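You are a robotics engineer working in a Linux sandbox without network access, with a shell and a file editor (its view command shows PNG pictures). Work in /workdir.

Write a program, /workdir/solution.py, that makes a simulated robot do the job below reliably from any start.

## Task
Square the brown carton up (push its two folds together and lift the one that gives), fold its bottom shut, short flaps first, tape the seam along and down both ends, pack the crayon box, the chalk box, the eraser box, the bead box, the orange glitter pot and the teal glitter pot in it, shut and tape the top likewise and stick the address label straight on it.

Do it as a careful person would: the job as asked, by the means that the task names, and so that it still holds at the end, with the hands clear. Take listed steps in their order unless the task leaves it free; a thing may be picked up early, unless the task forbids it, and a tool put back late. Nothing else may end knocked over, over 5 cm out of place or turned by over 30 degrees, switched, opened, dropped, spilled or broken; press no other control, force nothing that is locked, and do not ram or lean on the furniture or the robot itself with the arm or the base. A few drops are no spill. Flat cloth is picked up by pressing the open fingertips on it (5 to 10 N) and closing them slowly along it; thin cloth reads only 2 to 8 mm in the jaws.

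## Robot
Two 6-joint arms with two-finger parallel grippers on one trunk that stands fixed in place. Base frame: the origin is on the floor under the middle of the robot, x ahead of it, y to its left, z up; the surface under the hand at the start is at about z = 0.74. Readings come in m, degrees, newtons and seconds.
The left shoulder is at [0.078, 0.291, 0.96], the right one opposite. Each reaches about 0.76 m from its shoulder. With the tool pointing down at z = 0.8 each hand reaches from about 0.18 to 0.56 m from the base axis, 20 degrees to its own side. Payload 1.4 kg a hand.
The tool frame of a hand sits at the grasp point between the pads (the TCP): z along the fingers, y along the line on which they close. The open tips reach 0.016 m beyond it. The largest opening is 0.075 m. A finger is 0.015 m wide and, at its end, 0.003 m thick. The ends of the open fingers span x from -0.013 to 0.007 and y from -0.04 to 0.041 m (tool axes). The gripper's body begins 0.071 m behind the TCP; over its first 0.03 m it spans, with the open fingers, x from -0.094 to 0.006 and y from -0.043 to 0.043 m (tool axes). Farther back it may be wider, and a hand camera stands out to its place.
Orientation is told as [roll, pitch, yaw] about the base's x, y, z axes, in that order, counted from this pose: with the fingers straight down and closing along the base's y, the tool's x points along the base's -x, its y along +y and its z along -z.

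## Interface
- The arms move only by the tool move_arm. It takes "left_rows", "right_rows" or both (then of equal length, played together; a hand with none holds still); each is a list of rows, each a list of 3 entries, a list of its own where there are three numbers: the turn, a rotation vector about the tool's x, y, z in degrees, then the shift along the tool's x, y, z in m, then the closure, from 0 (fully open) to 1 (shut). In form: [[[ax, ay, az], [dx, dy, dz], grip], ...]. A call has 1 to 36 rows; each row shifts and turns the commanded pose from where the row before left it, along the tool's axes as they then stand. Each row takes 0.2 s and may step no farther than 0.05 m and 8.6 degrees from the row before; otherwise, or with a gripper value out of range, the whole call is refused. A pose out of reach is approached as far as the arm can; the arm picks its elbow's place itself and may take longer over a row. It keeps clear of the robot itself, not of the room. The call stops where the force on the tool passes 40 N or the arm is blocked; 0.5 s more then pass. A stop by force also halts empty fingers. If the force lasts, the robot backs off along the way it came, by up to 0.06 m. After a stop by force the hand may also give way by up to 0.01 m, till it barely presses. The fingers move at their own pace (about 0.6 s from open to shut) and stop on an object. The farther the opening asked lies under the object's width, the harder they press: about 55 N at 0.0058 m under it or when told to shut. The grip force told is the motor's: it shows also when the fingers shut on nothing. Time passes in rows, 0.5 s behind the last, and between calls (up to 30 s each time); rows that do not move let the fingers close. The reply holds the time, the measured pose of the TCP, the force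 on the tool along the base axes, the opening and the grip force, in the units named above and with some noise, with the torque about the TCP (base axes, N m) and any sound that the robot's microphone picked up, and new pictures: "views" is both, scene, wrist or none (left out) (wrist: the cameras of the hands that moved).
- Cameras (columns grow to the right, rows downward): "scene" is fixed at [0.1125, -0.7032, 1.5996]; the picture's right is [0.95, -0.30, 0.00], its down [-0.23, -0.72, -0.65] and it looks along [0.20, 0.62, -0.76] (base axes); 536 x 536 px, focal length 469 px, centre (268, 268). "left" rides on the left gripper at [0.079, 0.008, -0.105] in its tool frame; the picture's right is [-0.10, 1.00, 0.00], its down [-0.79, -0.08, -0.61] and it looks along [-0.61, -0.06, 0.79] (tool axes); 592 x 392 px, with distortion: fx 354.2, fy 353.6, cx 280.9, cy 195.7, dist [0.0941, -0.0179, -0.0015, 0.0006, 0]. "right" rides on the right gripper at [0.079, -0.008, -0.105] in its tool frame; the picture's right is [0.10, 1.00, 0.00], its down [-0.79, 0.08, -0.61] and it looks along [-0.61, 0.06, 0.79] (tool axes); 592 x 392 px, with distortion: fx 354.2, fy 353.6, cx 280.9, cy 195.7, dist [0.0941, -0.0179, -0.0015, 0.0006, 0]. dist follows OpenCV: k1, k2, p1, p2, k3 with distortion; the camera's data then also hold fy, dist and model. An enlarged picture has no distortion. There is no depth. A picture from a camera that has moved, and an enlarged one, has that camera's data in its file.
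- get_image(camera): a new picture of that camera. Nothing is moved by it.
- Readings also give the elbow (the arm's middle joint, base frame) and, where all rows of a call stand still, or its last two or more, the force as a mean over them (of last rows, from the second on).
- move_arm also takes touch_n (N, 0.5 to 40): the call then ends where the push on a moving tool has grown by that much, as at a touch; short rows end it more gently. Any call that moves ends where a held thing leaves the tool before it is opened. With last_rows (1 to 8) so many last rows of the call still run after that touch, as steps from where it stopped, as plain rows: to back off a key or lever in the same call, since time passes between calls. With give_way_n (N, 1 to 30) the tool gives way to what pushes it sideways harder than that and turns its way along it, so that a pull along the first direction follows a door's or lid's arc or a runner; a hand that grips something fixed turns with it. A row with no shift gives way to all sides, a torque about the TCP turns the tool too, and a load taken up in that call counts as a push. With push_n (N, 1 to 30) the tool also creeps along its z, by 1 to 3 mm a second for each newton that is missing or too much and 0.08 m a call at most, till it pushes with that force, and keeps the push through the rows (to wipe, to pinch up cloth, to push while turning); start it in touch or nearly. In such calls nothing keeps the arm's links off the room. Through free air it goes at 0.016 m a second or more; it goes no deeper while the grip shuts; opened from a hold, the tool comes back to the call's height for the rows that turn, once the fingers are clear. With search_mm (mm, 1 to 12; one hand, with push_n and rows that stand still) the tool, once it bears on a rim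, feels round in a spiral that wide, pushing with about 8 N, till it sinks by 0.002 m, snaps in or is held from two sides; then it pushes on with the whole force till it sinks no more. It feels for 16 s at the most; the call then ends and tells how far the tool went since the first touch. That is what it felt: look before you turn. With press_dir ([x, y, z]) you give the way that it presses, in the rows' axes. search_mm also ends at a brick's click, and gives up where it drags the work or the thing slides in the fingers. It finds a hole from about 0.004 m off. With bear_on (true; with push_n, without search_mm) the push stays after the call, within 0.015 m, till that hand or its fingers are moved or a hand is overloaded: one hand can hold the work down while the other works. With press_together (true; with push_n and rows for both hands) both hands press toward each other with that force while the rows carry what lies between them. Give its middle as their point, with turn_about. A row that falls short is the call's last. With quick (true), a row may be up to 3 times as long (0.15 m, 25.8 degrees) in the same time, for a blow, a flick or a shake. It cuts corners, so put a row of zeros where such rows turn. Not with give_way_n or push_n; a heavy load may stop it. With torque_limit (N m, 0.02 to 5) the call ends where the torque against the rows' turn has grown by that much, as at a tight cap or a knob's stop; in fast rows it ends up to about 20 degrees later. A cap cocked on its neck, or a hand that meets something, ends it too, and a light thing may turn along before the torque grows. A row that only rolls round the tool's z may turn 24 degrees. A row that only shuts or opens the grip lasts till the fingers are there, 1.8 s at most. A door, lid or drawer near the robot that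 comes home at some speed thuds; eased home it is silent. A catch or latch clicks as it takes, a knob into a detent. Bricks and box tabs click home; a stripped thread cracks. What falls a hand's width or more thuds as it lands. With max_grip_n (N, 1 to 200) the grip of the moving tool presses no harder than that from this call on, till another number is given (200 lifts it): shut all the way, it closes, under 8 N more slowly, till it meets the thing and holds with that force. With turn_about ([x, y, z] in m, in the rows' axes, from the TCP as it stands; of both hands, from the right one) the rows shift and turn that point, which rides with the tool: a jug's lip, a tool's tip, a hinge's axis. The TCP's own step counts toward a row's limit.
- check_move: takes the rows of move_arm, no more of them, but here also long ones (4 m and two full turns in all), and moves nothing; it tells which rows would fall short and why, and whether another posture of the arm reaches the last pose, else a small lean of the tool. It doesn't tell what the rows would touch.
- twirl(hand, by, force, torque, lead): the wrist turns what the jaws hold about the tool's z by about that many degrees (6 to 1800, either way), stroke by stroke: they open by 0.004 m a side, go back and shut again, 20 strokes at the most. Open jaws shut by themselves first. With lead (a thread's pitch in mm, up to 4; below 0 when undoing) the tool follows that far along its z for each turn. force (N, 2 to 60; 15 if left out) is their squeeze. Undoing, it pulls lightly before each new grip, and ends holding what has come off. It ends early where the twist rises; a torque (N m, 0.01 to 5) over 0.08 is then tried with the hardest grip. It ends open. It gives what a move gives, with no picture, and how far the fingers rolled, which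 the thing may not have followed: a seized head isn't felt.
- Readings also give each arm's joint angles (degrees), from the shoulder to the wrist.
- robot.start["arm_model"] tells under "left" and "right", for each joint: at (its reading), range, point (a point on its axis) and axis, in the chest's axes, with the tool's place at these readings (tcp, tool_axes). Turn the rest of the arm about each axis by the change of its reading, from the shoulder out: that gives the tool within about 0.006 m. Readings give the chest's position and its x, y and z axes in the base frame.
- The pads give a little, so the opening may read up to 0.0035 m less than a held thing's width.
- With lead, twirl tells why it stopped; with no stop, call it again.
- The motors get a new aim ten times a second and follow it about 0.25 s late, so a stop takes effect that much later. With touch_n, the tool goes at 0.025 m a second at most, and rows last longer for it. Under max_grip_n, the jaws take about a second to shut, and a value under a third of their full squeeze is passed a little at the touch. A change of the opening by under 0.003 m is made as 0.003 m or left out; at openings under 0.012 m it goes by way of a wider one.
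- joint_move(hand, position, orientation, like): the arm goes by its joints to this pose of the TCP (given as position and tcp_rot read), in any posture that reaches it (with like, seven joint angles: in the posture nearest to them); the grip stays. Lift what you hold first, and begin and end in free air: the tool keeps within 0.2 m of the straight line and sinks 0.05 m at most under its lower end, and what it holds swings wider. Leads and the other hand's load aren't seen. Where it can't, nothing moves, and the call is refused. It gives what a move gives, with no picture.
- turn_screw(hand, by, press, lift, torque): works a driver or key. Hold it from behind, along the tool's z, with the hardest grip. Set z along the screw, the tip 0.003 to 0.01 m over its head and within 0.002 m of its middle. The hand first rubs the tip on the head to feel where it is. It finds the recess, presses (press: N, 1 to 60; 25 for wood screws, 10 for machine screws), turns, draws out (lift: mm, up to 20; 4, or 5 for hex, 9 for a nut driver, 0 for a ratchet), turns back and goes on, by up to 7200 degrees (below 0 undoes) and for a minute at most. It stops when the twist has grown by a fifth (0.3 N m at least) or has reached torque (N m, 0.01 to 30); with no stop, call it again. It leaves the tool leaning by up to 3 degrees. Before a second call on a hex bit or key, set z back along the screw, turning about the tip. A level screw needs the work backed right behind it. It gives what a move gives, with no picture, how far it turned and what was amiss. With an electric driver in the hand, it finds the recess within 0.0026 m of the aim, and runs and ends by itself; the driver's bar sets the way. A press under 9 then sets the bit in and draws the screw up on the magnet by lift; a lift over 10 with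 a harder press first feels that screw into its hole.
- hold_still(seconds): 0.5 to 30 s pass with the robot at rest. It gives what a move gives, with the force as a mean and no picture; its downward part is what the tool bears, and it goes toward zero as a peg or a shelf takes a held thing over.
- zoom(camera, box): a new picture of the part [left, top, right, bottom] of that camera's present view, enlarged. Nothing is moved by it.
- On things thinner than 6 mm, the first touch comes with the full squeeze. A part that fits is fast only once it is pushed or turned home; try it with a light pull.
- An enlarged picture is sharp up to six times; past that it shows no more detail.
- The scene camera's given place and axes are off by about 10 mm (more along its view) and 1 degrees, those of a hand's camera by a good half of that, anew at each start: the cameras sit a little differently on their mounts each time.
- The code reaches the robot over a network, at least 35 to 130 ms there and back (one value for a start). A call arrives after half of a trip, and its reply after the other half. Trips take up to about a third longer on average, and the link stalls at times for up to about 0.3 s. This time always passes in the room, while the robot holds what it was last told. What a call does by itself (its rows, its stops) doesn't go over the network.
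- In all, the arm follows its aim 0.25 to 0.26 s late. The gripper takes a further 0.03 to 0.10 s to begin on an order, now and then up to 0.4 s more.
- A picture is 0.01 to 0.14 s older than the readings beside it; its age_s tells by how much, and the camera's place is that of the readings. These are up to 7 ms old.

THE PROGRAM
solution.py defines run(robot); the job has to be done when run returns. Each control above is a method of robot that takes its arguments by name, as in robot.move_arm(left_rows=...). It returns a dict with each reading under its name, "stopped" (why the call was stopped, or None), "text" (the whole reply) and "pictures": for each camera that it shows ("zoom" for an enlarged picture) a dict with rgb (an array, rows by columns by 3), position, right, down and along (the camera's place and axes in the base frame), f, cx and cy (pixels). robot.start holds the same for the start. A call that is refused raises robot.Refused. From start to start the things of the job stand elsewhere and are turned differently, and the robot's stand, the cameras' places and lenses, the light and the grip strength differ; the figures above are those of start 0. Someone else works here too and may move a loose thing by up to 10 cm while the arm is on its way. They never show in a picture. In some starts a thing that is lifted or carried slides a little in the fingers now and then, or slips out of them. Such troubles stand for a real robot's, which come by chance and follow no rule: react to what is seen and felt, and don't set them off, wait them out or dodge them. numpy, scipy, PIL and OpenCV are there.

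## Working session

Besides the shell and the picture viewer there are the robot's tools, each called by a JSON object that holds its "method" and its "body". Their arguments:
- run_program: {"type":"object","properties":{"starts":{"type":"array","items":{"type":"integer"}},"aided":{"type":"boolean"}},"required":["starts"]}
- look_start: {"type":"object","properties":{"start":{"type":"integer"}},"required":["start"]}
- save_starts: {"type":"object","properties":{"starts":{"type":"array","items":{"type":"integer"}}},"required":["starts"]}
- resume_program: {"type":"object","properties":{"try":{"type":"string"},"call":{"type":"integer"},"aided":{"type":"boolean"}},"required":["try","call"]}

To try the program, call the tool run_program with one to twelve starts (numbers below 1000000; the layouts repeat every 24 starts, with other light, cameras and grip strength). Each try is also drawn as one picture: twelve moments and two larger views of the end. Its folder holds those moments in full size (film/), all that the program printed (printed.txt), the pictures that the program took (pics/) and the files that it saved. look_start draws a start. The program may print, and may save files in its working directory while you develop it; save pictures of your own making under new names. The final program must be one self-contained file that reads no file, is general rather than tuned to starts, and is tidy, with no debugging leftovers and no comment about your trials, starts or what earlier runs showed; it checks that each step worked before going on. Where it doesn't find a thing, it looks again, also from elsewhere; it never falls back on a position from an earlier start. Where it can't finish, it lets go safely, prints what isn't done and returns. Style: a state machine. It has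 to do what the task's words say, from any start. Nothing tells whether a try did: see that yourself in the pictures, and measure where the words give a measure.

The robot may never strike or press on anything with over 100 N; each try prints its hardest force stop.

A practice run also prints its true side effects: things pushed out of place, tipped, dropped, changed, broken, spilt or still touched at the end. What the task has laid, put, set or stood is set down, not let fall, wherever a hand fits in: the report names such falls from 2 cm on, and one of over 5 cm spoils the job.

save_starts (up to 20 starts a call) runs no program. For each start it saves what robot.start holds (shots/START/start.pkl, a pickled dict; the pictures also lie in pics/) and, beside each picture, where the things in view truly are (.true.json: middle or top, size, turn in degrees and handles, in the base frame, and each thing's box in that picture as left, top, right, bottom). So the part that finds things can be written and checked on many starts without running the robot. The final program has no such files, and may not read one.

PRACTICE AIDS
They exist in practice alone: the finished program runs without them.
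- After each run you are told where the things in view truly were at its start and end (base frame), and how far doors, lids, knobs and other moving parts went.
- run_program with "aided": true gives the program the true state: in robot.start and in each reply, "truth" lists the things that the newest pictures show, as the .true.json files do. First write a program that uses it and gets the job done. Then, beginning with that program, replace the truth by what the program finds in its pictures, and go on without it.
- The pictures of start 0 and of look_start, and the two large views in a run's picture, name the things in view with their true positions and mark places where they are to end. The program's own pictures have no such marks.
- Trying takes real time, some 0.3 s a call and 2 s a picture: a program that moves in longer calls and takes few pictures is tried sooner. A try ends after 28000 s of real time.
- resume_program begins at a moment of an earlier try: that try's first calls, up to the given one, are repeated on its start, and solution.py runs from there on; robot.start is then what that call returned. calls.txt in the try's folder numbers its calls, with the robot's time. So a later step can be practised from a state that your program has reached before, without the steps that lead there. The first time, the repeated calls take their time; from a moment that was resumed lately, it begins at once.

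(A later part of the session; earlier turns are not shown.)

```bash
cd /workdir && bash dev/s.sh 140 2>/dev/null | cut -c1-220 | head -120
```

```text
--- 140_start73: find_carton#0 calibrate#14 survey#84 shift_gun#89 make_room#108 make_room#136 make_room#162 place_flat#163 place_flat#181 square#182 stand_up#197 true_up#208 crease#227 crease#242 centre#243 fold#243 tap
  tape seen [1. 1. 1.]
  tape seen [1. 1. 1.]
TROUBLE label stopped in row 2 (right hand): the force on the tool passed its limit at 40 N  @label:3081>take:2182>move:693>play:644
TROUBLE label the feeder is not to be seen @label:3078>confirm:2577>find:2566
TROUBLE label the feeder is not to be seen @label:3078>confirm:2577>find:2566
TROUBLE label the feeder is not to be seen @label:3078>confirm:2577>find:2566
end #1108 t2031 wall 2393 ['stick the label on', 'put the tape gun back']
  #1011 t1821 move_arm !! stopped in row 2 (right hand): the force on the tool passed its limit at 40 N (the readings are from aft
--- 140_start76: find_carton#0 calibrate#14 survey#84 shift_gun#89 make_room#110 make_room#135 make_room#158 make_room#180 place_flat#181 square#182 stand_up#197 true_up#208 crease#226 crease#239 centre#240 fold#240 tape
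  tape seen [1. 1. 1.]
end #866 t1613 wall 1780 ['fold the top shut and tape it', 'stick the label on', 'put the tape gun back']
--- 140_start79: find_carton#0 calibrate#25 calibrate#111 calibrate#197 calibrate#283 calibrate#369 
end #369 t611 wall 502 ['square the carton up', 'fold the bottom shut and tape it', 'pack the crayon box', 'pack the chalk box', 'pack the eraser box', 'pack the bead box', 'pack the orange glitter po
--- 140_start82: find_carton#0 calibrate#14 survey#84 shift_gun#89 make_room#109 make_room#125 make_room#139 make_room#153 make_room#168 make_room#181 
TROUBLE make_room left hand out of reach, approached as far as the arm can: row 2 (row 2: the arm would meet the robot @make_room:2897>take:2880>pick:1981>move:693>play:644
TROUBLE make_room left hand out of reach, approached as far as the arm can: row 2 (row 2: the arm would meet the robot @make_room:2897>take:2880>pick:1981>move:693>play:644
TROUBLE make_room left hand out of reach, approached as far as the arm can: row 2 (row 2: the arm would meet the robot @make_room:2897>take:2880>pick:1981>move:693>play:644
TROUBLE make_room left hand out of reach, approached as far as the arm can: row 2 (row 2: the arm would meet the robot @make_room:2897>take:2880>pick:1981>move:693>play:644
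TROUBLE make_room left hand out of reach, approached as far as the arm can: row 2 (row 2: the arm would meet the robot @make_room:2897>take:2880>pick:1981>move:693>play:644
end #181 t256 wall 285 ['square the carton up', 'fold the bottom shut and tape it', 'pack the crayon box', 'pack the chalk box', 'pack the eraser box', 'pack the bead box', 'pack the orange glitter po
  #119 t171 move_arm !!  left hand out of reach, approached as far as the arm can: row 2 (row 2: the arm would meet the robot's bo
  #133 t190 move_arm !!  left hand out of reach, approached as far as the arm can: row 2 (row 2: the arm would meet the robot's bo
  #147 t209 move_arm !!  left hand out of reach, approached as far as the arm can: row 2 (row 2: the arm would meet the robot's bo
  #161 t228 move_arm !!  left hand out of reach, approached as far as the arm can: row 2 (row 2: the arm would meet the robot's bo
  #175 t247 move_arm !!  left hand out of reach, approached as far as the arm can: row 2 (row 2: the arm would meet the robot's bo
--- 140_start83: find_carton#0 calibrate#14 survey#84 shift_gun#89 make_room#110 make_room#134 place_flat#135 square#136 stand_up#152 true_up#163 crease#180 crease#193 centre#194 fold#194 tape#259 check_tape#325 turn#335
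  tape seen [1. 1. 1.]
TROUBLE turn the flap is not between the jaws @turn:3013>stand:1447
TROUBLE centre the carton cannot be slid @centre:3035>slide_carton:3030>slide:1298
TROUBLE centre the carton cannot be slid @centre:3035>slide_carton:3030>slide:1298
end #480 t984 wall 1232 ['pack the crayon box', 'pack the chalk box', 'pack the eraser box', 'pack the bead box', 'pack the orange glitter pot', 'pack the teal glitter pot', 'fold the top shut and tap
--- 140_start87: find_carton#0 calibrate#14 survey#84 shift_gun#89 make_room#109 make_room#133 place_flat#134 place_flat#148 square#149 stand_up#165 true_up#177 crease#195 crease#210 centre#211 fold#211 tape#278 check_ta
  tape seen [1. 0. 1.]
  tape seen [1. 1. 1.]
TROUBLE pack the eraser box is not held @pack:3054>take:2881
TROUBLE pack stopped in row 1 (left hand): the held thing left the tool; the commanded pose is now the measured o @pack:3054>take:2880>pick:1990>move:693>play:647>play:644
TROUBLE fold left hand out of reach, approached as far as the arm can: row 1 (row 1: the arm would meet the other @fold:2967>right_flap:1688>move:693>play:644
TROUBLE fold left hand out of reach, approached as far as the arm can: row 1 (row 1: the arm would meet the other @fold:2967>right_flap:1688>move:693>play:647>play:644
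TROUBLE fold left hand out of reach, approached as far as the arm can: row 2 (row 2: the arm would meet the other @fold:2967>right_flap:1688>move:693>play:644
end #1198 t2275 wall 2567 ['fold the top shut and tape it', 'stick the label on', 'put the tape gun back']
  #702 t1363 move_arm !! stopped in row 4 (left hand): the held thing left the tool; the commanded pose is now the measured one st
  #730 t1399 move_arm !! stopped in row 5 (left hand): the held thing left the tool; the commanded pose is now the measured one st
  #731 t1400 move_arm !! stopped in row 1 (left hand): the held thing left the tool; the commanded pose is now the measured one st
  #1072 t1990 move_arm !!  left hand out of reach, approached as far as the arm can: row 1 (row 1: the arm would meet the other ar
  #1073 t1991 move_arm !!  left hand out of reach, approached as far as the arm can: row 1 (row 1: the arm would meet the other ar
  #1076 t1996 move_arm !!  left hand out of reach, approached as far as the arm can: row 1 (row 1: the arm would meet the other ar
  #1133 t2124 move_arm !!  left hand out of reach, approached as far as the arm can: row 2 (row 2: the arm would meet the other ar
  #1134 t2125 move_arm !!  left hand out of reach, approached as far as the arm can: row 1 (row 1: the arm would meet the other ar
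  #1189 t2256 move_arm !!  left hand out of reach, approached as far as the arm can: row 2 (row 2: the arm would meet the other ar
--- 140_start88: find_carton#0 calibrate#14 survey#84 shift_gun#89 make_room#111 make_room#134 make_room#159 make_room#183 make_room#207 make_room#233 place_flat#234 place_flat#250 square#251 stand_up#267 true_up#279 cre
  tape seen [1. 1. 1.]
  tape seen [1. 1. 1.]
TROUBLE return_gun the carton is not as expected @return_gun:3099>see_carton:2780
TROUBLE return_gun the carton is not as expected @return_gun:3099>see_carton:2780
TROUBLE return_gun the carton is not as expected @return_gun:3099>see_carton:2780
TROUBLE return_gun the carton is not as expected @return_gun:3099>see_carton:2780
end #1135 t2284 wall 2641 ['put the tape gun back']
--- 140_start89: find_carton#0 calibrate#15 survey#86 shift_gun#91 make_room#113 make_room#141 place_flat#142 square#143 stand_up#159 true_up#172 crease#188 crease#202 centre#203 fold#203 tape#273 check_tape#345 turn#355
  tape seen [1. 1. 1.]
  tape seen [1. 1. 1.]
end #1084 t2032 wall 2411 ['stick the label on']
--- 140_start90: find_carton#0 calibrate#15 survey#85 shift_gun#90 make_room#107 make_room#132 place_flat#133 place_flat#155 square#156 stand_up#172 true_up#183 crease#201 crease#216 centre#217 fold#217 review#288 centre
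TROUBLE fold left hand out of reach, approached as far as the arm can: row 1 (row 1: the arm would meet the other @fold:2967>right_flap:1688>move:693>play:647>play:644
TROUBLE centre stopped in row 5 (right hand): the force on the tool passed its limit at 40 N  @centre:3035>slide_carton:3030>slide:1291>move:693>play:644
TROUBLE centre stopped in row 4 (right hand): the force on the tool passed its limit at 40 N  @centre:3035>slide_carton:3030>slide:1295>clamp:734>move:693>play:644
TROUBLE centre stopped in row 4 (right hand): the force on the tool passed its limit at 42 N  @centre:3035>slide_carton:3030>slide:1291>move:693>play:644
TROUBLE centre stopped in row 5 (right hand): the force on the tool passed its limit at 40 N  @centre:3035>slide_carton:3030>slide:1291>move:693>play:644
end #368 t702 wall 829 ['fold the bottom shut and tape it', 'pack the crayon box', 'pack the chalk box', 'pack the eraser box', 'pack the bead box', 'pack the orange glitter pot', 'pack the teal glitt
  #278 t508 move_arm !!  left hand out of reach, approached as far as the arm can: row 2 (row 2: the arm would meet the other arm;
  #279 t509 move_arm !!  left hand out of reach, approached as far as the arm can: row 1 (row 1: the arm would meet the other arm;
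  #304 t580 move_arm !! stopped in row 5 (right hand): the force on the tool passed its limit at 40 N (the readings are from after
  #323 t616 move_arm !! stopped in row 4 (right hand): the force on the tool passed its limit at 40 N (the readings are from after
  #341 t651 move_arm !! stopped in row 4 (right hand): the force on the tool passed its limit at 42 N (the readings are from after
  #359 t686 move_arm !! stopped in row 5 (right hand): the force on the tool passed its limit at 40 N (the readings are from after
--- 140_start92: find_carton#0 calibrate#14 survey#84 shift_gun#89 make_room#109 make_room#134 place_flat#135 place_flat#150 square#151 stand_up#167 true_up#180 crease#197 crease#212 centre#213 fold#213 tape#280 check_ta
  tape seen [1. 1. 1.]
end #778 t1505 wall 1699 ['pack the orange glitter pot', 'pack the teal glitter pot', 'fold the top shut and tape it', 'stick the label on', 'put the tape gun back']
--- 140_start94: find_carton#0 calibrate#14 survey#84 shift_gun#89 make_room#107 make_room#132 make_room#161 make_room#191 place_flat#192 place_flat#208 square#209 stand_up#224 true_up#237 crease#253 crease#266 centre#26
  tape seen [1. 1. 1.]
TROUBLE pack stopped in row 8 (left hand): the held thing left the tool; the commanded pose is now the measured o @pack:3059>put_in:2075>travel:896>follow:913>play:644
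  tape seen [1. 1. 1.]
TROUBLE return_gun the carton is not as expected @return_gun:3099>see_carton:2780
TROUBLE return_gun the carton is not as expected @return_gun:3099>see_carton:2780
TROUBLE return_gun the carton is not as expected @return_gun:3099>see_carton:2780
TROUBLE return_gun the carton is not as expected @return_gun:3099>see_carton:2780
end #1159 t2310 wall 2655 ['put the tape gun back']
  #152 t233 move_arm !! stopped in row 8 (left hand): the held thing left the tool; the commanded pose is now the measured one sto
  #764 t1444 move_arm !! stopped in row 8 (left hand): the held thing left the tool; the commanded pose is now the measured one he
--- 140_start95: find_carton#0 calibrate#15 survey#85 shift_gun#90 make_room#109 make_room#134 make_room#162 make_room#185 place_flat#186 place_flat#202 square#203 stand_up#218 true_up#231 crease#249 crease#264 centre#26
TROUBLE make_room the crayon box is not held @make_room:2897>take:2881
TROUBLE tape the roller has not got over the edge @tape:2991>begin:1836
  tape seen [0.05 0.13 1.  ]
TROUBLE tape the roller has not got over the edge @tape:2991>begin:1836
TROUBLE let_go the tape gun does not lie where it was put @let_go:2756>lay_gun:2849
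  tape seen [0.05 0.13 1.  ]
TROUBLE tape stopped in row 2 (right hand): the force on the tool passed its limit at 58 N  @tape:2985>fetch_gun:2840>take_gun:1758>move:693>play:644
end #572 t1004 wall 1256 ['fold the bottom shut and tape it', 'pack the crayon box', 'pack the chalk box', 'pack the eraser box', 'pack the bead box', 'pack the orange glitter pot', 'pack the teal gli
  #127 t194 move_arm !! stopped in row 4 (left hand): the held thing left the tool; the commanded pose is now the measured one sto
  #563 t988 move_arm !! stopped in row 2 (right hand): the force on the tool passed its limit at 58 N (the readings are from after
```

```bash
cd /workdir && W=200 bash dev/r.sh 140_start83 325 480 | head -70; ls runs/140_start83/ | grep -E "^s0(3[3-9]|4)" | tr '\n' ' '
```

```text
== check_tape #325 t581 wall 774
   #326 carton (479,-58,861) -38 th90 (90,90,90,90) o0.96 c1.94 s1.00 | 
  tape seen [1. 1. 1.]
== turn #335 t605 wall 794
   #344 carton (478,-58,861) -38 th90 (90,90,90,90) o0.95 c1.65 s2.89 |  Kb:90 Fb:90 Lb:90 Rb:90
   #344 carton (492,-67,849) -38 th90 (0,0,0,0) o0.88 c1.23 s2.89 |  Kb:90 Fb:90 Lb:90 Rb:90
  tape on lid 1.0
  attitudes (12,14,14,14) (17,-94,-31) (17,-94,-31)
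  attitudes (17,17,17,17) (37,64,-67) (37,64,-67)
#351 t652 clamp l (479,40,843) e(-1,-1,-10) r(0,0,0) f(-7,-9,1) w0 F13 L(-10,13,-22) | r (381,-85,851) e(0,-2,-2) r(0,1,-1) f(9,11,-2) w0 F16 L(10,-13,-10)
#352 t653 clamp l (479,40,844) e(-1,-1,-10) r(0,0,0) f(-7,-9,1) w0 F14 L(-10,13,-22) | r (382,-85,851) e(0,-2,-3) r(-1,1,-1) f(8,11,-1) w0 F16 L(10,-13,-10)
#353 t654 clamp l (480,42,849) e(-5,4,-20) r(1,3,1) f(-7,-10,1) w0 F14 L(-10,-9,10) | r (397,-88,875) e(11,-1,6) r(0,-3,-1) f(3,7,1) w0 F11 L(-10,-13,10)
#354 t655 clamp l (489,36,873) e(0,1,-12) r(1,1,1) f(-7,-10,2) w0 F11 L(-10,-9,10) | r (393,-89,882) e(3,1,-2) r(0,-1,0) f(2,4,2) w0 F10 L(-10,-13,10)
#355 t656 clamp l (491,32,883) e(-2,0,-17) r(1,2,0) f(-7,-9,1) w0 F13 L(-10,-9,10) | r (403,-96,902) e(8,-3,2) r(0,-2,-1) f(3,6,2) w0 F11 L(-10,-13,10)
#356 t657 clamp l (497,29,900) e(-1,2,-16) r(1,2,0) f(-6,-10,2) w0 F10 L(-10,-9,10) | r (407,-97,918) e(8,0,2) r(0,-2,-1) f(2,5,2) w0 F10 L(-10,-13,10)
#357 t658 clamp l (501,26,914) e(-2,2,-17) r(1,2,0) f(-6,-10,2) w0 F12 L(-10,-9,10) | r (412,-101,932) e(8,0,1) r(0,-2,-1) f(2,5,2) w0 F9 L(-10,-13,10)
#358 t659 clamp l (505,22,929) e(-2,1,-18) r(1,2,0) f(-7,-10,1) w0 F13 L(-10,-9,10) | r (416,-105,946) e(9,-1,-1) r(0,-2,-1) f(2,6,2) w0 F10 L(-10,-13,10)
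#359 t660 clamp l (509,18,945) e(-2,1,-18) r(1,2,0) f(-6,-10,1) w0 F12 L(-10,-9,10) | r (420,-109,961) e(8,-1,-1) r(-1,-2,-1) f(2,5,2) w0 F11 L(-10,-13,10)
#360 t661 clamp l (514,14,960) e(-2,1,-18) r(0,2,0) f(-7,-10,1) w0 F12 L(-10,-9,10) | r (424,-113,975) e(7,-2,-4) r(-1,-2,-1) f(1,5,3) w0 F10 L(-10,-13,10)
#361 t662 clamp l (513,14,959) e(-3,0,-19) r(1,2,0) f(-6,-10,1) w0 F13 L(-10,-9,10) | r (422,-113,975) e(6,-2,-4) r(-1,-1,-1) f(2,6,3) w0 F10 L(-10,-13,10)
#362 t663 clamp l (514,12,962) e(-4,0,-2) r(0,1,0) f(-5,-11,1) w0 F12 L(10,9,-10) | r (422,-115,963) e(3,-2,-2) r(-1,0,-1) f(6,8,1) w0 F9 L(10,9,-10)
#363 t664 clamp l (515,10,946) e(-5,0,-4) r(0,1,0) f(-5,-11,0) w0 F12 L(10,9,-10) | r (426,-117,953) e(4,-2,3) r(-1,-1,-1) f(5,8,2) w0 F11 L(10,9,-10)
#364 t665 clamp l (519,9,932) e(-4,1,-4) r(1,2,0) f(-5,-11,1) w0 F13 L(10,9,-10) | r (428,-117,940) e(4,0,4) r(0,-1,0) f(5,8,1) w0 F10 L(10,9,-10)
#365 t666 clamp l (525,5,931) e(0,-1,9) r(0,-1,0) f(-6,-11,-1) w0 F12 L(10,9,-10) | r (428,-118,926) e(1,1,3) r(0,-1,0) f(6,8,1) w0 F11 L(10,9,-10)
#366 t667 clamp l (531,2,930) e(3,-2,21) r(-1,-3,0) f(-6,-10,-4) w0 F14 L(10,9,-10) | r (430,-118,927) e(2,2,18) r(2,-1,0) f(9,11,-2) w0 F16 L(10,9,-10)
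== turn #369 t679 wall 868
   #378 carton (479,-63,861) -44 th90 (90,90,90,90) o0.83 c1.23 s2.91 |  Kb:90 Fb:90 Lb:90 Rb:90
   #378 carton (496,-69,849) -37 th90 (0,0,0,0) o0.93 c1.76 s2.92 |  Kb:90 Fb:90 Lb:90 Rb:90
  tape on lid 0.0
  stand (15, 0, 1, -45, np.float64(-0.020000000586704248)) 22
#385 pinched r (474,-31,961) e(-2,-3,-12) r2 f(3,1,0) w33 T(525,-69,859) -39 tilt89  Kb:90 Lb:90
#385 t727 trouble l (242,562,935) e(0,1,1) r(1,0,0) f(-1,0,0) w75 F4 L(10,-9,10) | r (474,-31,961) e(-2,-3,-12) r(-2,1,0) f(3,1,0) w33 F2 L(-10,-9,10)
   #386 trouble T(525,-69,859) -39 tilt89  Kb:90 Lb:90
TROUBLE turn the flap is not between the jaws @turn:3013>stand:1447
== turn #390 t737 wall 923
   #399 carton (680,-230,861) -26 th90 (90,90,90,90) o0.93 c1.75 s2.84 |  Kb:90 Fb:90 Rb:90
   #399 carton o0.00 c0.00 s0.00 |  Kb:90 Fb:90 Rb:90
  tape on lid 0.0
  attitudes (9,10,9,15,20,20,19,19,22,21,20,19,18,17,16) (73,-61,-31) (17,-94,-31)
  attitudes (23,24,25,25,26,17,18,19,21,22,22,21,23,19,16) (43,75,-50) (43,75,-50)
  slide 15 of 15 (-50,80,-15,-50,-80,-15) (102,100,115,115,115,123,123,125,125,125,125,126,119,119,119)
#408 t792 clamp l (664,-150,786) e(-6,-13,13) r(-2,-1,-2) f(0,-10,-3) w0 F14 L(10,-9,5) | r (605,-279,774) e(5,1,0) r(-1,-2,0) f(4,8,0) w0 F10 L(19,-10,-17)
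#409 t793 clamp l (663,-150,786) e(-7,-14,13) r(-2,0,-3) f(2,-11,-3) w0 F14 L(10,-9,5) | r (606,-280,774) e(7,0,0) r(-1,-2,0) f(3,8,0) w0 F10 L(19,-10,-17)
#410 t794 clamp l (599,-171,750) e(-57,-47,-23) r(-1,4,-11) f(-2,1,2) w0 F11 L(-10,9,-10) | r (582,-230,778) e(-2,35,4) r(3,-1,4) f(1,0,2) w0 F9 L(-10,9,-17)
   #412 carton (649,-170,788) -67 th90 (-5,0,-3,-12) o0.99 c1.82 s1.00 |  Rb:90
== centre #412 t800 wall 1000
  attitudes (18,18,18,18,18,18,18,18,18,17,17,17) (43,-75,-50) (43,-75,-50)
  attitudes (10,10,12,15,17,16,14,12,11,12,17,16) (66,56,-50) (15,85,-50)
  slide 12 of 12 (-110,0,-15,110,0,-15) (176,174,188,187,188,187,180,164,148,130,110,91)
#422 t829 clamp l (595,-93,780) e(-10,-25,7) r(-1,-1,-2) f(1,-2,0) w0 F8 L(18,-9,9) | r (665,-216,761) e(-27,55,-12) r(5,3,8) f(-2,0,1) w0 F8 L(-10,9,-10)
   #424 carton (603,-37,788) 2 th90 (4,1,-2,-6) o0.99 c1.96 s0.98 |  Kb:90 Fb:90 Lb:90 Rb:90
== centre #424 t834 wall 1049
  attitudes (17,17,19,17,16,19,18,15) (43,-75,-50) (17,-94,-31)
  attitudes (21,22,22,22,22,22,22,22) (48,82,-31) (48,82,-31)
  slide 8 of 8 (50,80,-15,50,-80,-15) (129,129,130,129,131,131,130,130)
#434 t863 clamp l (635,1,791) e(-15,-43,18) r(-2,-1,-5) f(0,-1,1) w0 F12 L(10,-9,-10) | r (641,-71,780) e(-16,43,7) r(2,0,6) f(-1,0,1) w0 F1 L(23,-11,-10)
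   #436 carton (586,22,788) 1 th90 (3,3,-2,-6) o0.99 c1.98 s0.80 |  Kb:90 Fb:90 Rb:90
== centre #436 t868 wall 1097
  attitudes (14,16,14,16,16,17,17,15) (43,-75,-50) (17,-94,-31)
  attitudes (22,22,22,22,22,22,22,22) (48,82,-31) (48,82,-31)
  slide 8 of 8 (50,80,-15,50,-80,-15) (129,129,129,129,131,131,130,130)
way_out left lack 0.015 cost 0.17 start -0.015
#444 t893 clamp l (616,61,785) e(-18,-42,12) r(-2,1,-5) f(1,-2,1) w0 F8 L(10,-9,-10) | r (618,-15,782) e(-20,41,9) r(2,0,6) f(0,1,1) w0 F5 L(21,-19,-16)
   #446 carton (569,42,788) 3 th90 (3,4,6,-14) o0.98 c1.98 s0.75 |  Kb:90 Fb:90 Lb:90 Rb:90
== centre #446 t898 wall 1134
  attitudes (11,12,12,13,12,10,10,8) (15,-85,-50) (17,-94,-31)
  attitudes (22,22,22,22,22,22,22,22) (48,82,-31) (48,82,-31)
  slide 8 of 8 (20,80,-15,20,-80,-15) (130,130,131,131,131,131,131,130)
#456 t924 clamp l (565,87,771) e(-19,-36,-3) r(-3,2,-4) f(1,-2,1) w0 F2 L(7,9,-10) | r (569,-2,782) e(-25,35,9) r(1,1,5) f(0,1,1) w0 F7 L(10,-9,-10)
   #458 carton (543,64,788) -82 th90 (4,20,-11,-28) o0.94 c1.90 s0.67 |  Kb:90 Fb:90 Rb:90
s0330_tape_left.jpg s0334_tape_right.jpg s0344_turn0.jpg s0344_turn1.jpg s0344_turn2.jpg s0378_turn0.jpg s0378_turn1.jpg s0378_turn2.jpg s0385_pinched.jpg s0386_trouble.jpg s0399_turn0.jpg s0399_turn1.jpg s0399_turn2.jpg s0412_turn0.jpg s0424_centre0.jpg s0436_centre0.jpg s0446_centre0.jpg s0458_centre0.jpg s0470_centre0.jpg s0471_trouble.jpg s0478_trouble.jpg 
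```

```bash
cd /workdir && W=170 bash dev/r.sh 140_start95 330 572 | head -130; ls runs/140_start95/ | grep -E "^s0(3[3-9]|4|5)" | tr '\n' ' '
```

```text
   #335 carton (472,-44,861) -35 th90 (90,90,39,90) o0.81 c1.61 s0.42 |  Kb:90 Fb:36 Lb:90 Rb:90
#337 both l (-62,-33,61) e(10,-37,12) r9 f(1,4,-16) w71 | r (59,35,51) e(-1,2,0) r1 f(0,1,-14) w0 T(474,-44,861) -37  Kb:90 Fb:36 Lb:90 Rb:90
   #342 carton (477,-43,861) -38 th90 (90,90,40,90) o0.80 c1.59 s0.45 |  Kb:90 Fb:36 Lb:90 Rb:90
#344 both l (-63,3,57) e(6,-4,8) r3 f(5,0,-18) w70 | r (58,35,51) e(-2,2,0) r1 f(0,1,-14) w0 T(475,-42,861) -39  Kb:90 Fb:88 Lb:90 Rb:90
== tape #345 t605 wall 783
   #349 gun (222,-478) 36 o0.81 c1.34 s0.30 err (5,3) 1
#356 t623 gun r (187,-523,744) e(1,1,-1) r(0,0,0) f(1,0,-2) w22 F4 L(16,-7,-14)
   #358 carton (472,-39,861) -38 th90 (90,90,90,91) o0.91 c1.84 s0.74 |  Kb:90 Fb:90 Lb:90
  #367 (-121,-42,-15,3,0) (-118,-4,-47) trim (0,3,11)
  #368 (-118,-42,-15,5,0) (-118,-5,-43) trim (0,5,11)
  #369 (-118,-31,-15,5,0) (-115,2,-36) trim (0,4,15)
  #370 (-118,-22,-15,5,0) (-114,3,-24) trim (0,3,16)
  #371 (-118,-15,-15,5,0) (-115,2,-12) trim (0,2,14)
  #372 (-115,-11,-15,2,0) (-116,2,-12) trim (0,0,15)
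  #373 (-116,-8,-15,2,0) (-115,2,-8) trim (0,-1,15)
  #374 (-115,-5,-15,2,0) (-116,2,-6) trim (0,-2,15)
  #375 (-116,-2,-15,2,0) (-109,-1,4) trim (0,-1,11)
  #376 (-106,4,-15,2,-1) (-109,-3,6) trim (0,1,0)
  #377 (-106,6,-15,2,-1) (-109,-4,5) trim (0,3,1)
  #378 (-106,5,-15,2,-1) (-109,-4,6) trim (0,5,1)
  #379 (-106,6,-15,2,-1) (-109,-2,5) trim (0,6,1)
  #380 (-106,5,-15,2,-1) (-109,-2,5) trim (0,7,1)
  #381 (-106,5,-15,2,-1) (-110,-1,5) trim (0,8,1)
  #382 (-107,5,-15,2,-1) (-109,0,5) trim (0,8,1)
  #383 (-106,5,-15,2,-1) (-109,0,6) trim (0,8,1)
  #384 (-106,6,-15,2,-1) (-110,1,5) trim (0,8,1)
  #385 (-107,5,-15,2,-1) (-110,1,5) trim (0,7,1)
  #386 (-107,5,-15,2,-1) (-109,1,5) trim (0,6,0)
  #387 (-106,5,-15,2,-1) (-109,1,5) trim (0,6,1)
  #388 (-106,5,-15,2,-1) (-109,1,5) trim (0,5,1)
  #389 (-106,5,-15,2,-1) (-109,1,5) trim (0,4,1)
  #390 (-106,5,-15,2,-1) (-108,1,5) trim (0,4,1)
  #391 (-105,5,-15,2,-1) (-108,1,5) trim (0,3,1)
  #392 (-96,12,1,0,-6) (-115,21,-33) trim (12,-9,0)
#392 t664 trouble l (431,2,919) e(5,-4,9) r(-1,-3,0) f(3,-3,-17) w70 F15 L(14,9,-16) | r (602,-116,1071) e(17,-17,-48) r(-3,3,-3) f(-1,2,-3) w22 F10 L(-10,9,-10)
   #393 trouble T(472,-41,861) -39  Kb:90 Fb:90 Lb:90
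TROUBLE tape the roller has not got over the edge @tape:2991>begin:1836
  #394 t672 move_arm !!  heard: snap
   #401 gun (232,-471) 36 o0.81 c1.36 s0.29 err (7,4) 0
== review #407 t693 wall 902
   #416 carton (474,-39,861) -38 th88 (89,88,91,94) o0.95 c1.84 s2.89 |  Kb:90 Fb:90 Lb:90
== check_tape #416 t714 wall 935
   #417 carton (472,-39,861) -37 th88 (90,90,90,90) o0.96 c1.91 s1.00 | 
  tape seen [0.05 0.13 1.  ]
   #435 carton (474,-40,861) -38 th88 (89,89,91,94) o0.96 c1.84 s2.89 |  Kb:90 Fb:90 Lb:90
== centre #435 t766 wall 981
== tape #435 t766 wall 981
   #439 carton (470,-39,861) -37 th88 (90,90,91,90) o0.88 c1.76 s0.65 |  Kb:90 Fb:90 Lb:90 Rb:90
#441 both l (-71,12,58) e(3,5,9) r3 f(6,-1,-18) w70 T(472,-40,861) -38  Kb:90 Fb:90 Lb:90 Rb:90
   #446 gun (230,-471) 36 o0.81 c1.34 s0.30 err (5,4) 0
#453 t800 gun r (195,-515,743) e(0,2,-2) r(0,0,0) f(1,0,0) w22 F3 L(16,-7,-13)
   #455 carton (470,-38,861) -37 th88 (90,90,92,94) o0.93 c1.85 s0.77 |  Kb:90 Fb:90 Lb:90
  #464 (-121,-42,-15,3,0) (-118,-1,-45) trim (0,0,10)
  #465 (-118,-42,-15,5,0) (-118,-1,-45) trim (0,1,12)
  #466 (-118,-31,-15,5,0) (-115,1,-35) trim (0,0,14)
  #467 (-118,-22,-15,5,0) (-113,2,-26) trim (0,-1,16)
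  #468 (-118,-15,-15,5,0) (-112,0,-10) trim (0,-1,14)
  #469 (-112,-11,-15,2,0) (-116,-2,-9) trim (0,0,13)
  #470 (-116,-8,-15,2,0) (-117,-2,-10) trim (0,2,14)
  #471 (-117,-5,-15,2,0) (-116,-2,-2) trim (0,3,12)
  #472 (-117,-2,-15,2,0) (-114,-1,2) trim (0,4,9)
  #473 (-117,1,-15,2,0) (-113,-1,3) trim (0,4,8)
  #474 (-117,4,-15,2,0) (-111,1,5) trim (0,3,8)
  #475 (-108,5,-15,2,-1) (-110,2,5) trim (0,2,0)
  #476 (-107,5,-15,2,-1) (-110,2,5) trim (0,1,1)
  #477 (-107,5,-15,2,-1) (-110,1,5) trim (0,0,1)
  #478 (-107,5,-15,2,-1) (-110,1,5) trim (0,0,1)
  #479 (-107,5,-15,2,-1) (-109,0,5) trim (0,0,1)
  #480 (-106,5,-15,2,-1) (-109,0,5) trim (0,0,1)
  #481 (-106,5,-15,2,-1) (-109,0,5) trim (0,0,1)
  #482 (-106,5,-15,2,-1) (-109,-1,5) trim (0,0,1)
  #483 (-106,5,-15,2,-1) (-110,-1,5) trim (0,1,1)
  #484 (-107,5,-15,2,-1) (-109,-1,5) trim (0,1,1)
  #485 (-106,5,-15,2,-1) (-110,-1,5) trim (0,2,1)
  #486 (-107,5,-15,2,-1) (-110,-1,6) trim (0,2,1)
  #487 (-107,6,-15,2,-1) (-110,-1,6) trim (0,3,1)
  #488 (-107,6,-15,2,-1) (-110,-1,5) trim (0,3,1)
  #489 (-97,12,1,0,-6) (-117,18,-34) trim (12,-8,0)
#489 t841 trouble l (422,10,919) e(4,-1,9) r(-1,-3,0) f(4,-3,-18) w70 F15 L(10,14,-20) | r (607,-112,1069) e(19,-14,-50) r(-4,4,-3) f(-1,1,-2) w22 F10 L(-10,9,-10)
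   #490 trouble T(472,-39,861) -38  Kb:90 Fb:90 Lb:90
TROUBLE tape the roller has not got over the edge @tape:2991>begin:1836
  #491 t850 move_arm !!  heard: snap
   #499 gun (229,-465) 36 o0.81 c1.35 s0.29 err (5,4) 1
#499 t858 trouble l (422,10,919) e(4,-2,9) r(-1,-3,0) f(4,-3,-18) w70 F15 L(10,14,-20) | r (194,-521,813) e(4,2,0) r(-1,-1,0) f(-1,1,3) w50 F3 L(-10,-9,10)
   #500 trouble T(472,-39,861) -38  Kb:90 Fb:90 Lb:90
TROUBLE let_go the tape gun does not lie where it was put @let_go:2756>lay_gun:2849
== review #506 t873 wall 1139
   #515 carton (473,-38,861) -37 th89 (89,88,90,93) o0.96 c1.85 s2.88 |  Kb:90 Fb:90 Lb:90
== check_tape #515 t894 wall 1161
   #516 carton (471,-37,861) -36 th89 (90,90,90,90) o0.96 c1.90 s1.00 | 
  tape seen [0.05 0.13 1.  ]
   #534 carton (475,-39,861) -37 th87 (88,87,90,94) o0.95 c1.84 s2.89 |  Kb:90 Fb:90 Lb:90
== centre #534 t945 wall 1199
== tape #534 t945 wall 1199
   #538 carton (471,-37,861) -37 th87 (90,90,90,90) o0.88 c1.76 s0.66 |  Kb:90 Fb:90 Lb:90 Rb:90
#540 both l (-72,13,56) e(4,5,7) r3 f(4,-1,-17) w70 T(472,-38,861) -38  Kb:90 Fb:90 Lb:90 Rb:90
   #544 gun (230,-464) 35 o0.81 c1.34 s0.30 err (6,5) 0
#551 t975 gun r (183,-503,740) e(-12,6,-5) r(1,2,-1) f(5,-1,-10) w36 F13 L(27,-7,-37)
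   #556 gun (222,-457) 41 o0.70 c1.12 s0.31 err (3,19) -1 tilt 90
  #563 t988 move_arm !! stopped in row 2 (right hand): the force on the tool passed its limit at 58 N (the readings are from after the stop); the commanded pose is now th
#563 t988 trouble l (427,13,925) e(10,-1,16) r(-2,-4,1) f(1,-2,-17) w70 F1 L(10,14,-21) | r (197,-493,766) e(0,0,0) r(0,0,0) f(0,0,0) w45 F6 L(0,0,0)
   #564 trouble T(472,-39,861) -38  Kb:90 Fb:90 Lb:90
TROUBLE tape stopped in row 2 (right hand): the force on the tool passed its limit at 58 N (the readings are from @tape:2985>fetch_gun:2840>take_gun:1758>move:693>play:64
== review #572 t1004 wall 1256
end #572 t1004 wall 1256 ['fold the bottom shut and tape it', 'pack the crayon box', 'pack the chalk box', 'pack the eraser box', 'pack the bead box', 'pack the orange gl

s0335_fold0.jpg s0335_fold1.jpg s0337_both.jpg s0342_fold0.jpg s0342_fold1.jpg s0344_both.jpg s0349_gun0.jpg s0358_tape0.jpg s0393_trouble.jpg s0401_gun0.jpg s0416_review0.jpg s0416_review1.jpg s0416_review2.jpg s0417_check_tape0.jpg s0421_tape_left.jpg s0425_tape_right.jpg s0435_check_tape0.jpg s0435_check_tape1.jpg s0435_check_tape2.jpg s0439_tape0.jpg s0439_tape1.jpg s0441_both.jpg s0446_gun0.jpg s0455_tape0.jpg s0490_trouble.jpg s0499_gun0.jpg s0500_trouble.jpg s0515_review0.jpg s0515_review1.jpg s0515_review2.jpg s0516_check_tape0.jpg s0520_tape_left.jpg s0524_tape_right.jpg s0534_check_tape0.jpg s0534_check_tape1.jpg s0534_check_tape2.jpg s0538_tape0.jpg s0538_tape1.jpg s0540_both.jpg s0544_gun0.jpg s0556_gun0.jpg s0564_trouble.jpg 
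```

```bash
cd /workdir && R=runs/140_start83; python3 dev/mont.py tmp/m.png 3 0.8 $R/s0378_turn0.jpg $R/s0378_turn1.jpg $R/s0378_turn2.jpg $R/s0385_pinched.jpg $R/s0399_turn0.jpg $R/s0412_turn0.jpg
```

```text
(no output)
```

View /workdir/tmp/m.png

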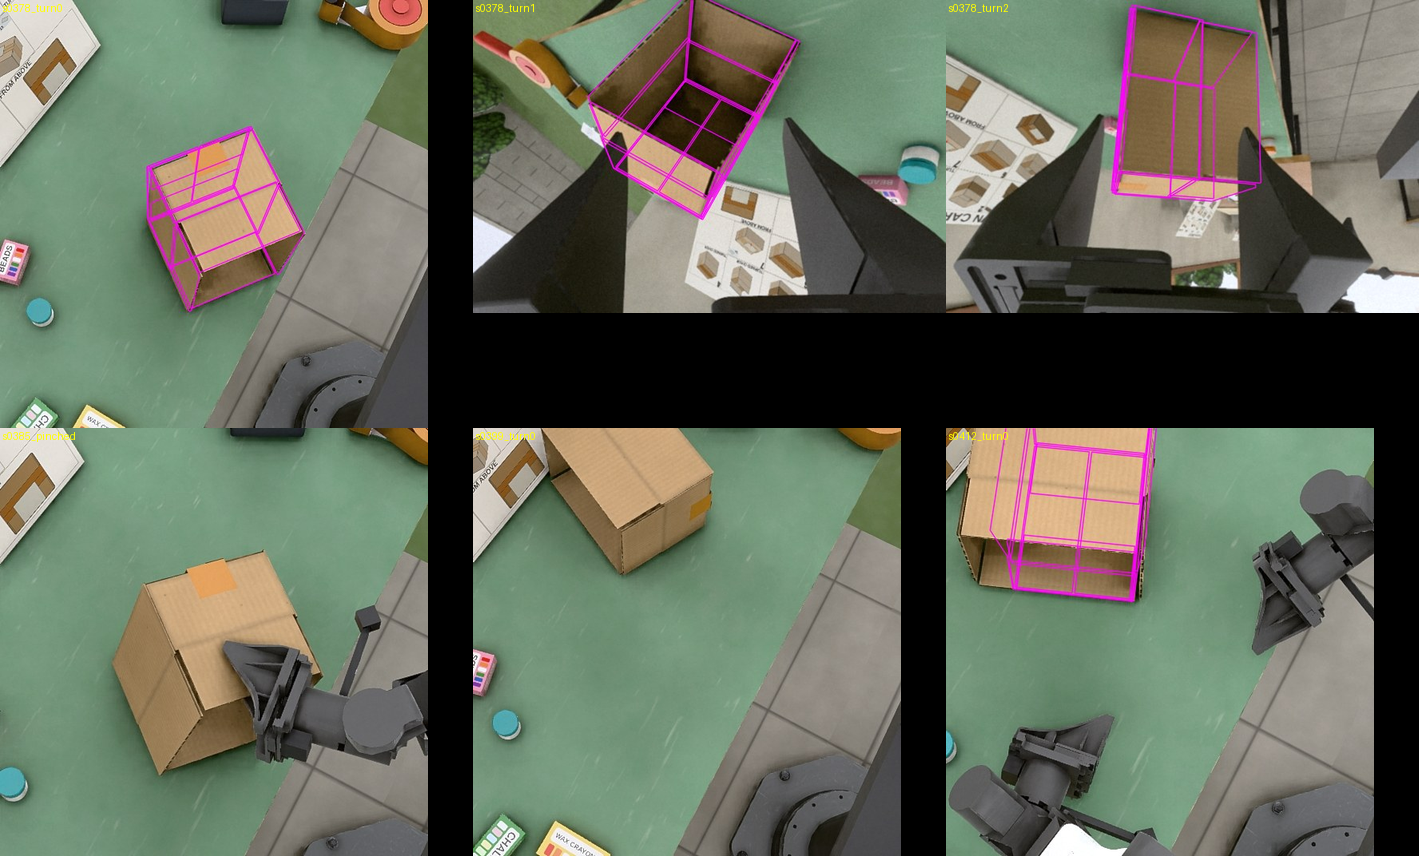

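```bash
cd /workdir && python3 - <<'E'
import cv2
im=cv2.imread('runs/140_start83/s0385_pinched.jpg'); print(im.shape)
c=im[130:470,110:480]; cv2.imwrite('tmp/m.png',cv2.resize(c,None,fx=2.6,fy=2.6,interpolation=cv2.INTER_CUBIC))
E
grep -h "pinched\|  stand (" runs/140_*/log.txt runs/13[5-9]_*/log.txt | cut -c1-150 | head -70; sed -n '379,391p' runs/140_start83/calls.txt
```

```text
(536, 536, 3)
  stand (25, 0, -1, 30, np.float64(-0.051380074353231886)) 14
#203 pinched l (465,-7,932) e(2,-3,-5) r1 f(2,0,-1) w3 T(516,-17,835) 72 tilt69  Kb:-6 Kw:117 Lw:63 Rw:63 in (478,11,861) -78.0
  stand (15, 0, 1, -30, np.float64(-0.020000000695761078)) 14
#440 pinched r (475,-20,973) e(-1,-1,0) r1 f(3,1,1) w3 T(497,-49,855) -30 tilt77  Kb:90 Fb:90 Lb:90 Kw:92 Lw:88 in (532,-68,849) 140.0
  stand (45, 0, -1, 30, np.float64(-0.04785794112113074)) 10
#203 pinched l (495,-48,978) e(-2,-2,2) r1 f(1,0,-1) w3 T(500,-68,870) 59 tilt50  Kw:114 Lw:66 Rw:66 in (484,-31,901) -108.0
  stand (15, 0, 1, -45, np.float64(-0.02000000013117283)) 23
#437 pinched r (474,-17,974) e(-1,1,1) r1 f(3,1,-1) w3 T(495,-54,854) -34 tilt78  Kb:90 Lb:90 Kw:92 Lw:88 in (528,-75,850) 135.0
  stand (25, 0, -1, 30, np.float64(-0.05004204666167146)) 14
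#158 pinched l (468,-38,931) e(-2,-2,-7) r1 f(3,-1,-1) w2 T(525,-59,834) 52 tilt71  Kb:-8 Kw:117 Lw:63 in (493,-21,858) -92.0
  stand (15, 0, 1, -45, np.float64(-0.020000000586704248)) 22
#385 pinched r (474,-31,961) e(-2,-3,-12) r2 f(3,1,0) w33 T(525,-69,859) -39 tilt89  Kb:90 Lb:90 Kw:92 Lw:88 in (556,-94,862) 55.0
  stand (25, 0, -1, 30, np.float64(-0.048638098395141924)) 12
#172 pinched l (467,46,932) e(-3,-1,-7) r1 f(4,-1,-2) w3 T(532,30,835) 66 tilt70  Kb:-7 Kw:118 Lw:62 in (493,61,859) -80.0
  stand (15, 0, 1, -30, np.float64(-0.020000000330139395)) 10
#509 pinched r (466,-17,972) e(1,-2,-1) r1 f(3,0,-1) w3 T(493,-52,854) -34 tilt80  Kb:90 Lb:90 Lt:-4 Kw:93 Lw:87 in (526,-74,851) 131.0
  stand (35, 0, -1, 30, np.float64(-0.05177735387949163)) 11
#274 pinched l (446,14,955) e(0,2,-4) r1 f(3,-2,-3) w2 T(469,-8,856) 72 tilt61  Kb:-5 Kw:117 Lw:63 Rw:63 in (438,26,883) -90.0
  stand (15, 0, 1, -30, np.float64(-0.0200000006441428)) 11
#519 pinched r (477,-8,970) e(0,3,-3) r1 f(2,0,-1) w2 T(483,-45,854) -36 tilt80  Kb:90 Lb:90 Lt:-4 Kw:93 Lw:87 in (516,-68,850) 130.0
  stand (35, 0, -1, 30, np.float64(-0.049684226441296685)) 10
#167 pinched l (505,91,962) e(1,1,2) r0 f(7,-2,-5) w3 T(541,80,859) 82 tilt60  Kb:-4 Kw:117 Lw:63 Rw:63 in (506,108,886) -80.0
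  stand (15, 0, 1, -30, np.float64(-0.020000000289478292)) 11
#406 pinched r (470,-19,971) e(1,-1,-1) r1 f(2,0,0) w3 T(484,-50,854) -34 tilt78  Kb:90 Lb:90 Kw:92 Lw:88 in (517,-72,850) 134.0
  stand (35, 0, -1, 30, np.float64(-0.051211629111455874)) 10
#178 pinched l (466,89,959) e(1,3,0) r0 f(5,-1,-3) w3 T(500,75,858) 86 tilt60  Kb:-5 Kw:117 Lw:63 Rw:63 in (461,100,885) -75.0
  stand (45, 0, -1, 30, np.float64(-0.05095712181193814)) 8
#175 pinched l (503,110,974) e(-1,-1,0) r1 f(3,-1,-3) w2 T(519,95,869) 85 tilt49  Kw:119 Lw:61 Rw:61 in (490,126,902) -80.0
  stand (15, 0, 1, -30, np.float64(-0.020000000771518495)) 13
#412 pinched r (489,-33,970) e(2,2,-2) r1 f(2,1,1) w2 T(504,-63,855) -33 tilt79  Kb:90 Fb:90 Lb:90 Kw:91 Lw:89 in (538,-84,848) 143.0
  stand (45, 0, -1, 30, np.float64(-0.0518906324275555)) 10
#232 pinched l (477,-1,974) e(-2,-2,0) r0 f(1,0,-2) w3 T(493,-27,866) 66 tilt48  Kb:-4 Kw:118 Lw:62 Rw:62 in (476,13,900) -99.0
  stand (15, 0, 1, -45, np.float64(-0.019999999966875764)) 19
#459 pinched r (486,-26,973) e(1,-2,1) r1 f(0,0,-1) w2 T(528,-58,854) -42 tilt80  Kb:90 Fb:90 Lb:90 Lt:-4 Kw:92 Lw:88 in (558,-84,850) 126.0
  stand (45, 0, -1, 30, np.float64(-0.05333049612048524)) 8
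#226 pinched l (497,53,975) e(0,-2,2) r0 f(2,0,-2) w3 T(515,31,866) 73 tilt50  Kb:-6 Kw:118 Lw:62 Rw:62 in (491,70,898) -91.0
379 718.3 s move_arm
380 720.2 s move_arm
381 721.2 s move_arm
382 722.2 s move_arm
383 723.2 s move_arm
384 726.8 s move_arm
385 726.9 s zoom
386 727.1 s zoom
387 727.9 s move_arm
388 729.5 s move_arm
389 731.5 s move_arm
390 737.4 s move_arm
391 737.7 s zoom
```

View /workdir/tmp/m.png

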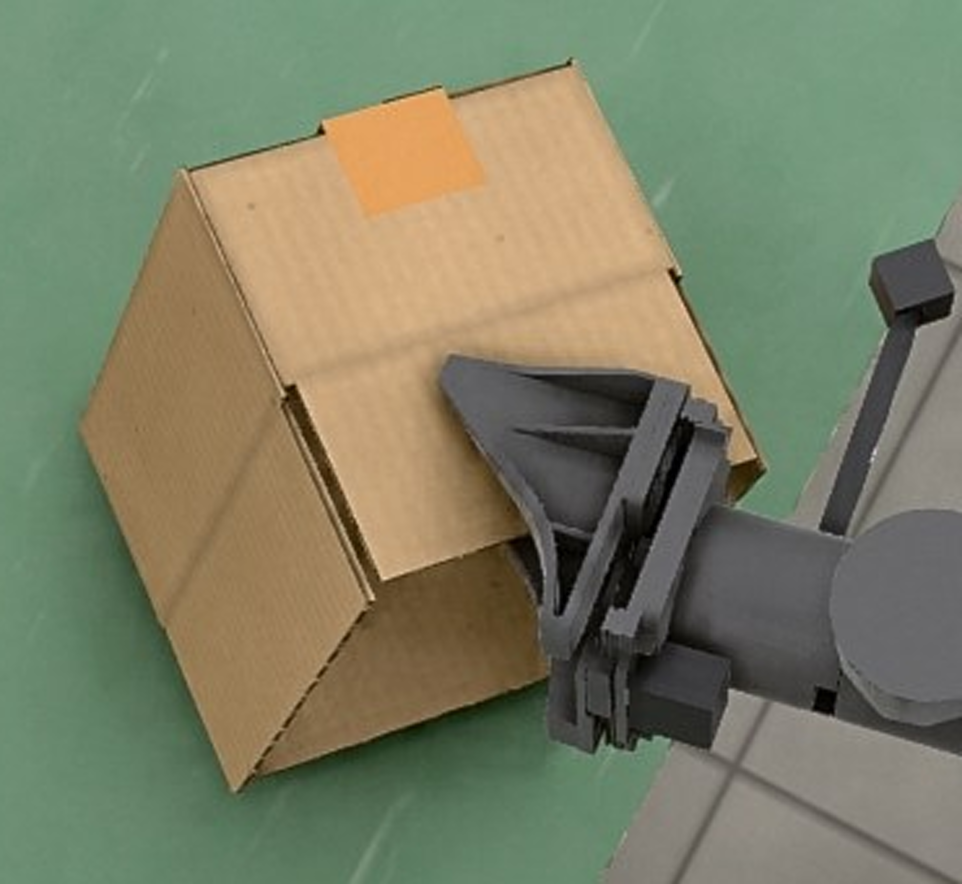

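```bash
cd /workdir && sed -n '433,438p' runs/140_start76/calls.txt; sed -n '455,460p' runs/140_start92/calls.txt; grep -n "pinched r" -B4 runs/140_start76/log.txt runs/140_start92/log.txt | cut -c1-200; cat src/*.py > tmp/lib.py; cd dev; python3 - <<'E'
from off import *
import pickle
for run,n in (('140_start83',378),('140_start76',430),('140_start92',452),('140_start73',433)):
    fs=sorted(glob.glob('/workdir/runs/%s/d0*_turn0.pkl'%run))
    for f in fs[:2]:
        d=pickle.load(open(f,'rb'))
        T=d['truth']; F=_u=None
        t=T.get('brown carton inside')
        import off
        found=off._unpack(d['found'])
        print(f[-30:], found and ints(1000*found.pose.p), found and round(heading(found.pose.R[:,1])-90), {k[13:]:(ints(1000*np.array(v['centre'])),v.get('now')) for k,v in T.items() if k.startswith('brown carton') and 'centre' in v and v['call']>=d['call']-12 and ('top' in k)})
E
```

```text
433 794.0 s move_arm
434 795.0 s move_arm
435 796.0 s move_arm
436 800.0 s move_arm
437 800.1 s zoom
438 804.5 s move_arm
455 888.9 s move_arm
456 889.9 s move_arm
457 891.2 s move_arm
458 891.3 s zoom
459 895.2 s move_arm
460 895.3 s get_image
runs/140_start76/log.txt-189-   #432 carton (487,-43,861) -37 th90 (90,90,90,90) o0.81 c1.28 s2.94 |  Kb:90 Fb:90 Lb:90 Lw:88 in (526,-80,851) 55.0
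runs/140_start76/log.txt-190-   #432 carton (496,-58,849) -36 th90 (0,0,0,0) o0.92 c1.77 s2.89 |  Kb:90 Fb:90 Lb:90 Lw:88 in (526,-80,851) 55.0
runs/140_start76/log.txt-191-  tape on lid 0.0
runs/140_start76/log.txt-192-  stand (15, 0, 1, -45, np.float64(-0.02000000013117283)) 23
runs/140_start76/log.txt:193:#437 pinched r (474,-17,974) e(-1,1,1) r1 f(3,1,-1) w3 T(495,-54,854) -34 tilt78  Kb:90 Lb:90 Kw:92 Lw:88 in (528,-75,850) 135.0
--
runs/140_start92/log.txt-191-   #406 carton (498,-66,861) -35 th90 (90,90,90,90) o0.83 c1.32 s2.94 |  Kb:90 Fb:90 Lb:90 Lw:89 in (544,-91,850) 57.0
runs/140_start92/log.txt-192-   #406 carton (509,-73,849) -34 th90 (0,0,0,0) o0.93 c1.80 s2.91 |  Kb:90 Fb:90 Lb:90 Lw:89 in (544,-91,850) 57.0
runs/140_start92/log.txt-193-  tape on lid 0.0
runs/140_start92/log.txt-194-  stand (15, 0, 1, -30, np.float64(-0.020000000771518495)) 13
runs/140_start92/log.txt:195:#412 pinched r (489,-33,970) e(2,2,-2) r1 f(2,1,1) w2 T(504,-63,855) -33 tilt79  Kb:90 Fb:90 Lb:90 Kw:91 Lw:89 in (538,-84,848) 143.0
ns/140_start83/d0344_turn0.pkl (492,-67,849) -38 {'front top flap': ('(437,-118,778)', 1.3), 'left top flap': ('(401,6,782)', 0.5), 'right top flap': ('(571,-124,782)', 0.0)}
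ns/140_start83/d0378_turn0.pkl (496,-69,849) -37 {'back top flap': ('(482,44,849)', -0.0), 'front top flap': ('(388,-77,848)', 1.3), 'left top flap': ('(436,-22,955)', 0.5)}
ns/140_start76/d0395_turn0.pkl (496,-66,849) -29 {'back top flap': ('(525,12,778)', 0.5), 'front top flap': ('(431,-109,778)', 1.7), 'left top flap': ('(391,14,782)', -0.0), 'right top flap': ('(564,-111,782)', 0.0)}
ns/140_start76/d0432_turn0.pkl (496,-58,849) -36 {'back top flap': ('(470,54,849)', 0.5), 'front top flap': ('(382,-71,848)', 1.0), 'left top flap': ('(426,-14,955)', 0.0), 'right top flap': ('(431,-8,742)', 0.1)}
ns/140_start92/d0371_turn0.pkl (512,-73,849) -35 {'left top flap': ('(410,-1,782)', 0.3), 'front top flap': ('(454,-123,778)', 1.4), 'right top flap': ('(586,-121,782)', 0.0)}
ns/140_start92/d0406_turn0.pkl (509,-73,849) -34 {'back top flap': ('(482,40,849)', 0.4), 'left top flap': ('(443,-27,955)', 0.3), 'front top flap': ('(399,-88,848)', 0.8)}
ns/140_start73/d0398_turn0.pkl (504,-60,849) -32 {'left top flap': ('(403,4,782)', 0.6), 'front top flap': ('(451,-116,778)', 0.7), 'right top flap': ('(585,-108,782)', 0.0)}
ns/140_start73/d0433_turn0.pkl (501,-57,849) -30 {'left top flap': ('(434,-19,955)', 0.6), 'front top flap': ('(394,-79,848)', 0.7), 'back top flap': ('(472,52,849)', 0.8), 'right top flap': ('(439,-12,742)', 0.2)}
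```

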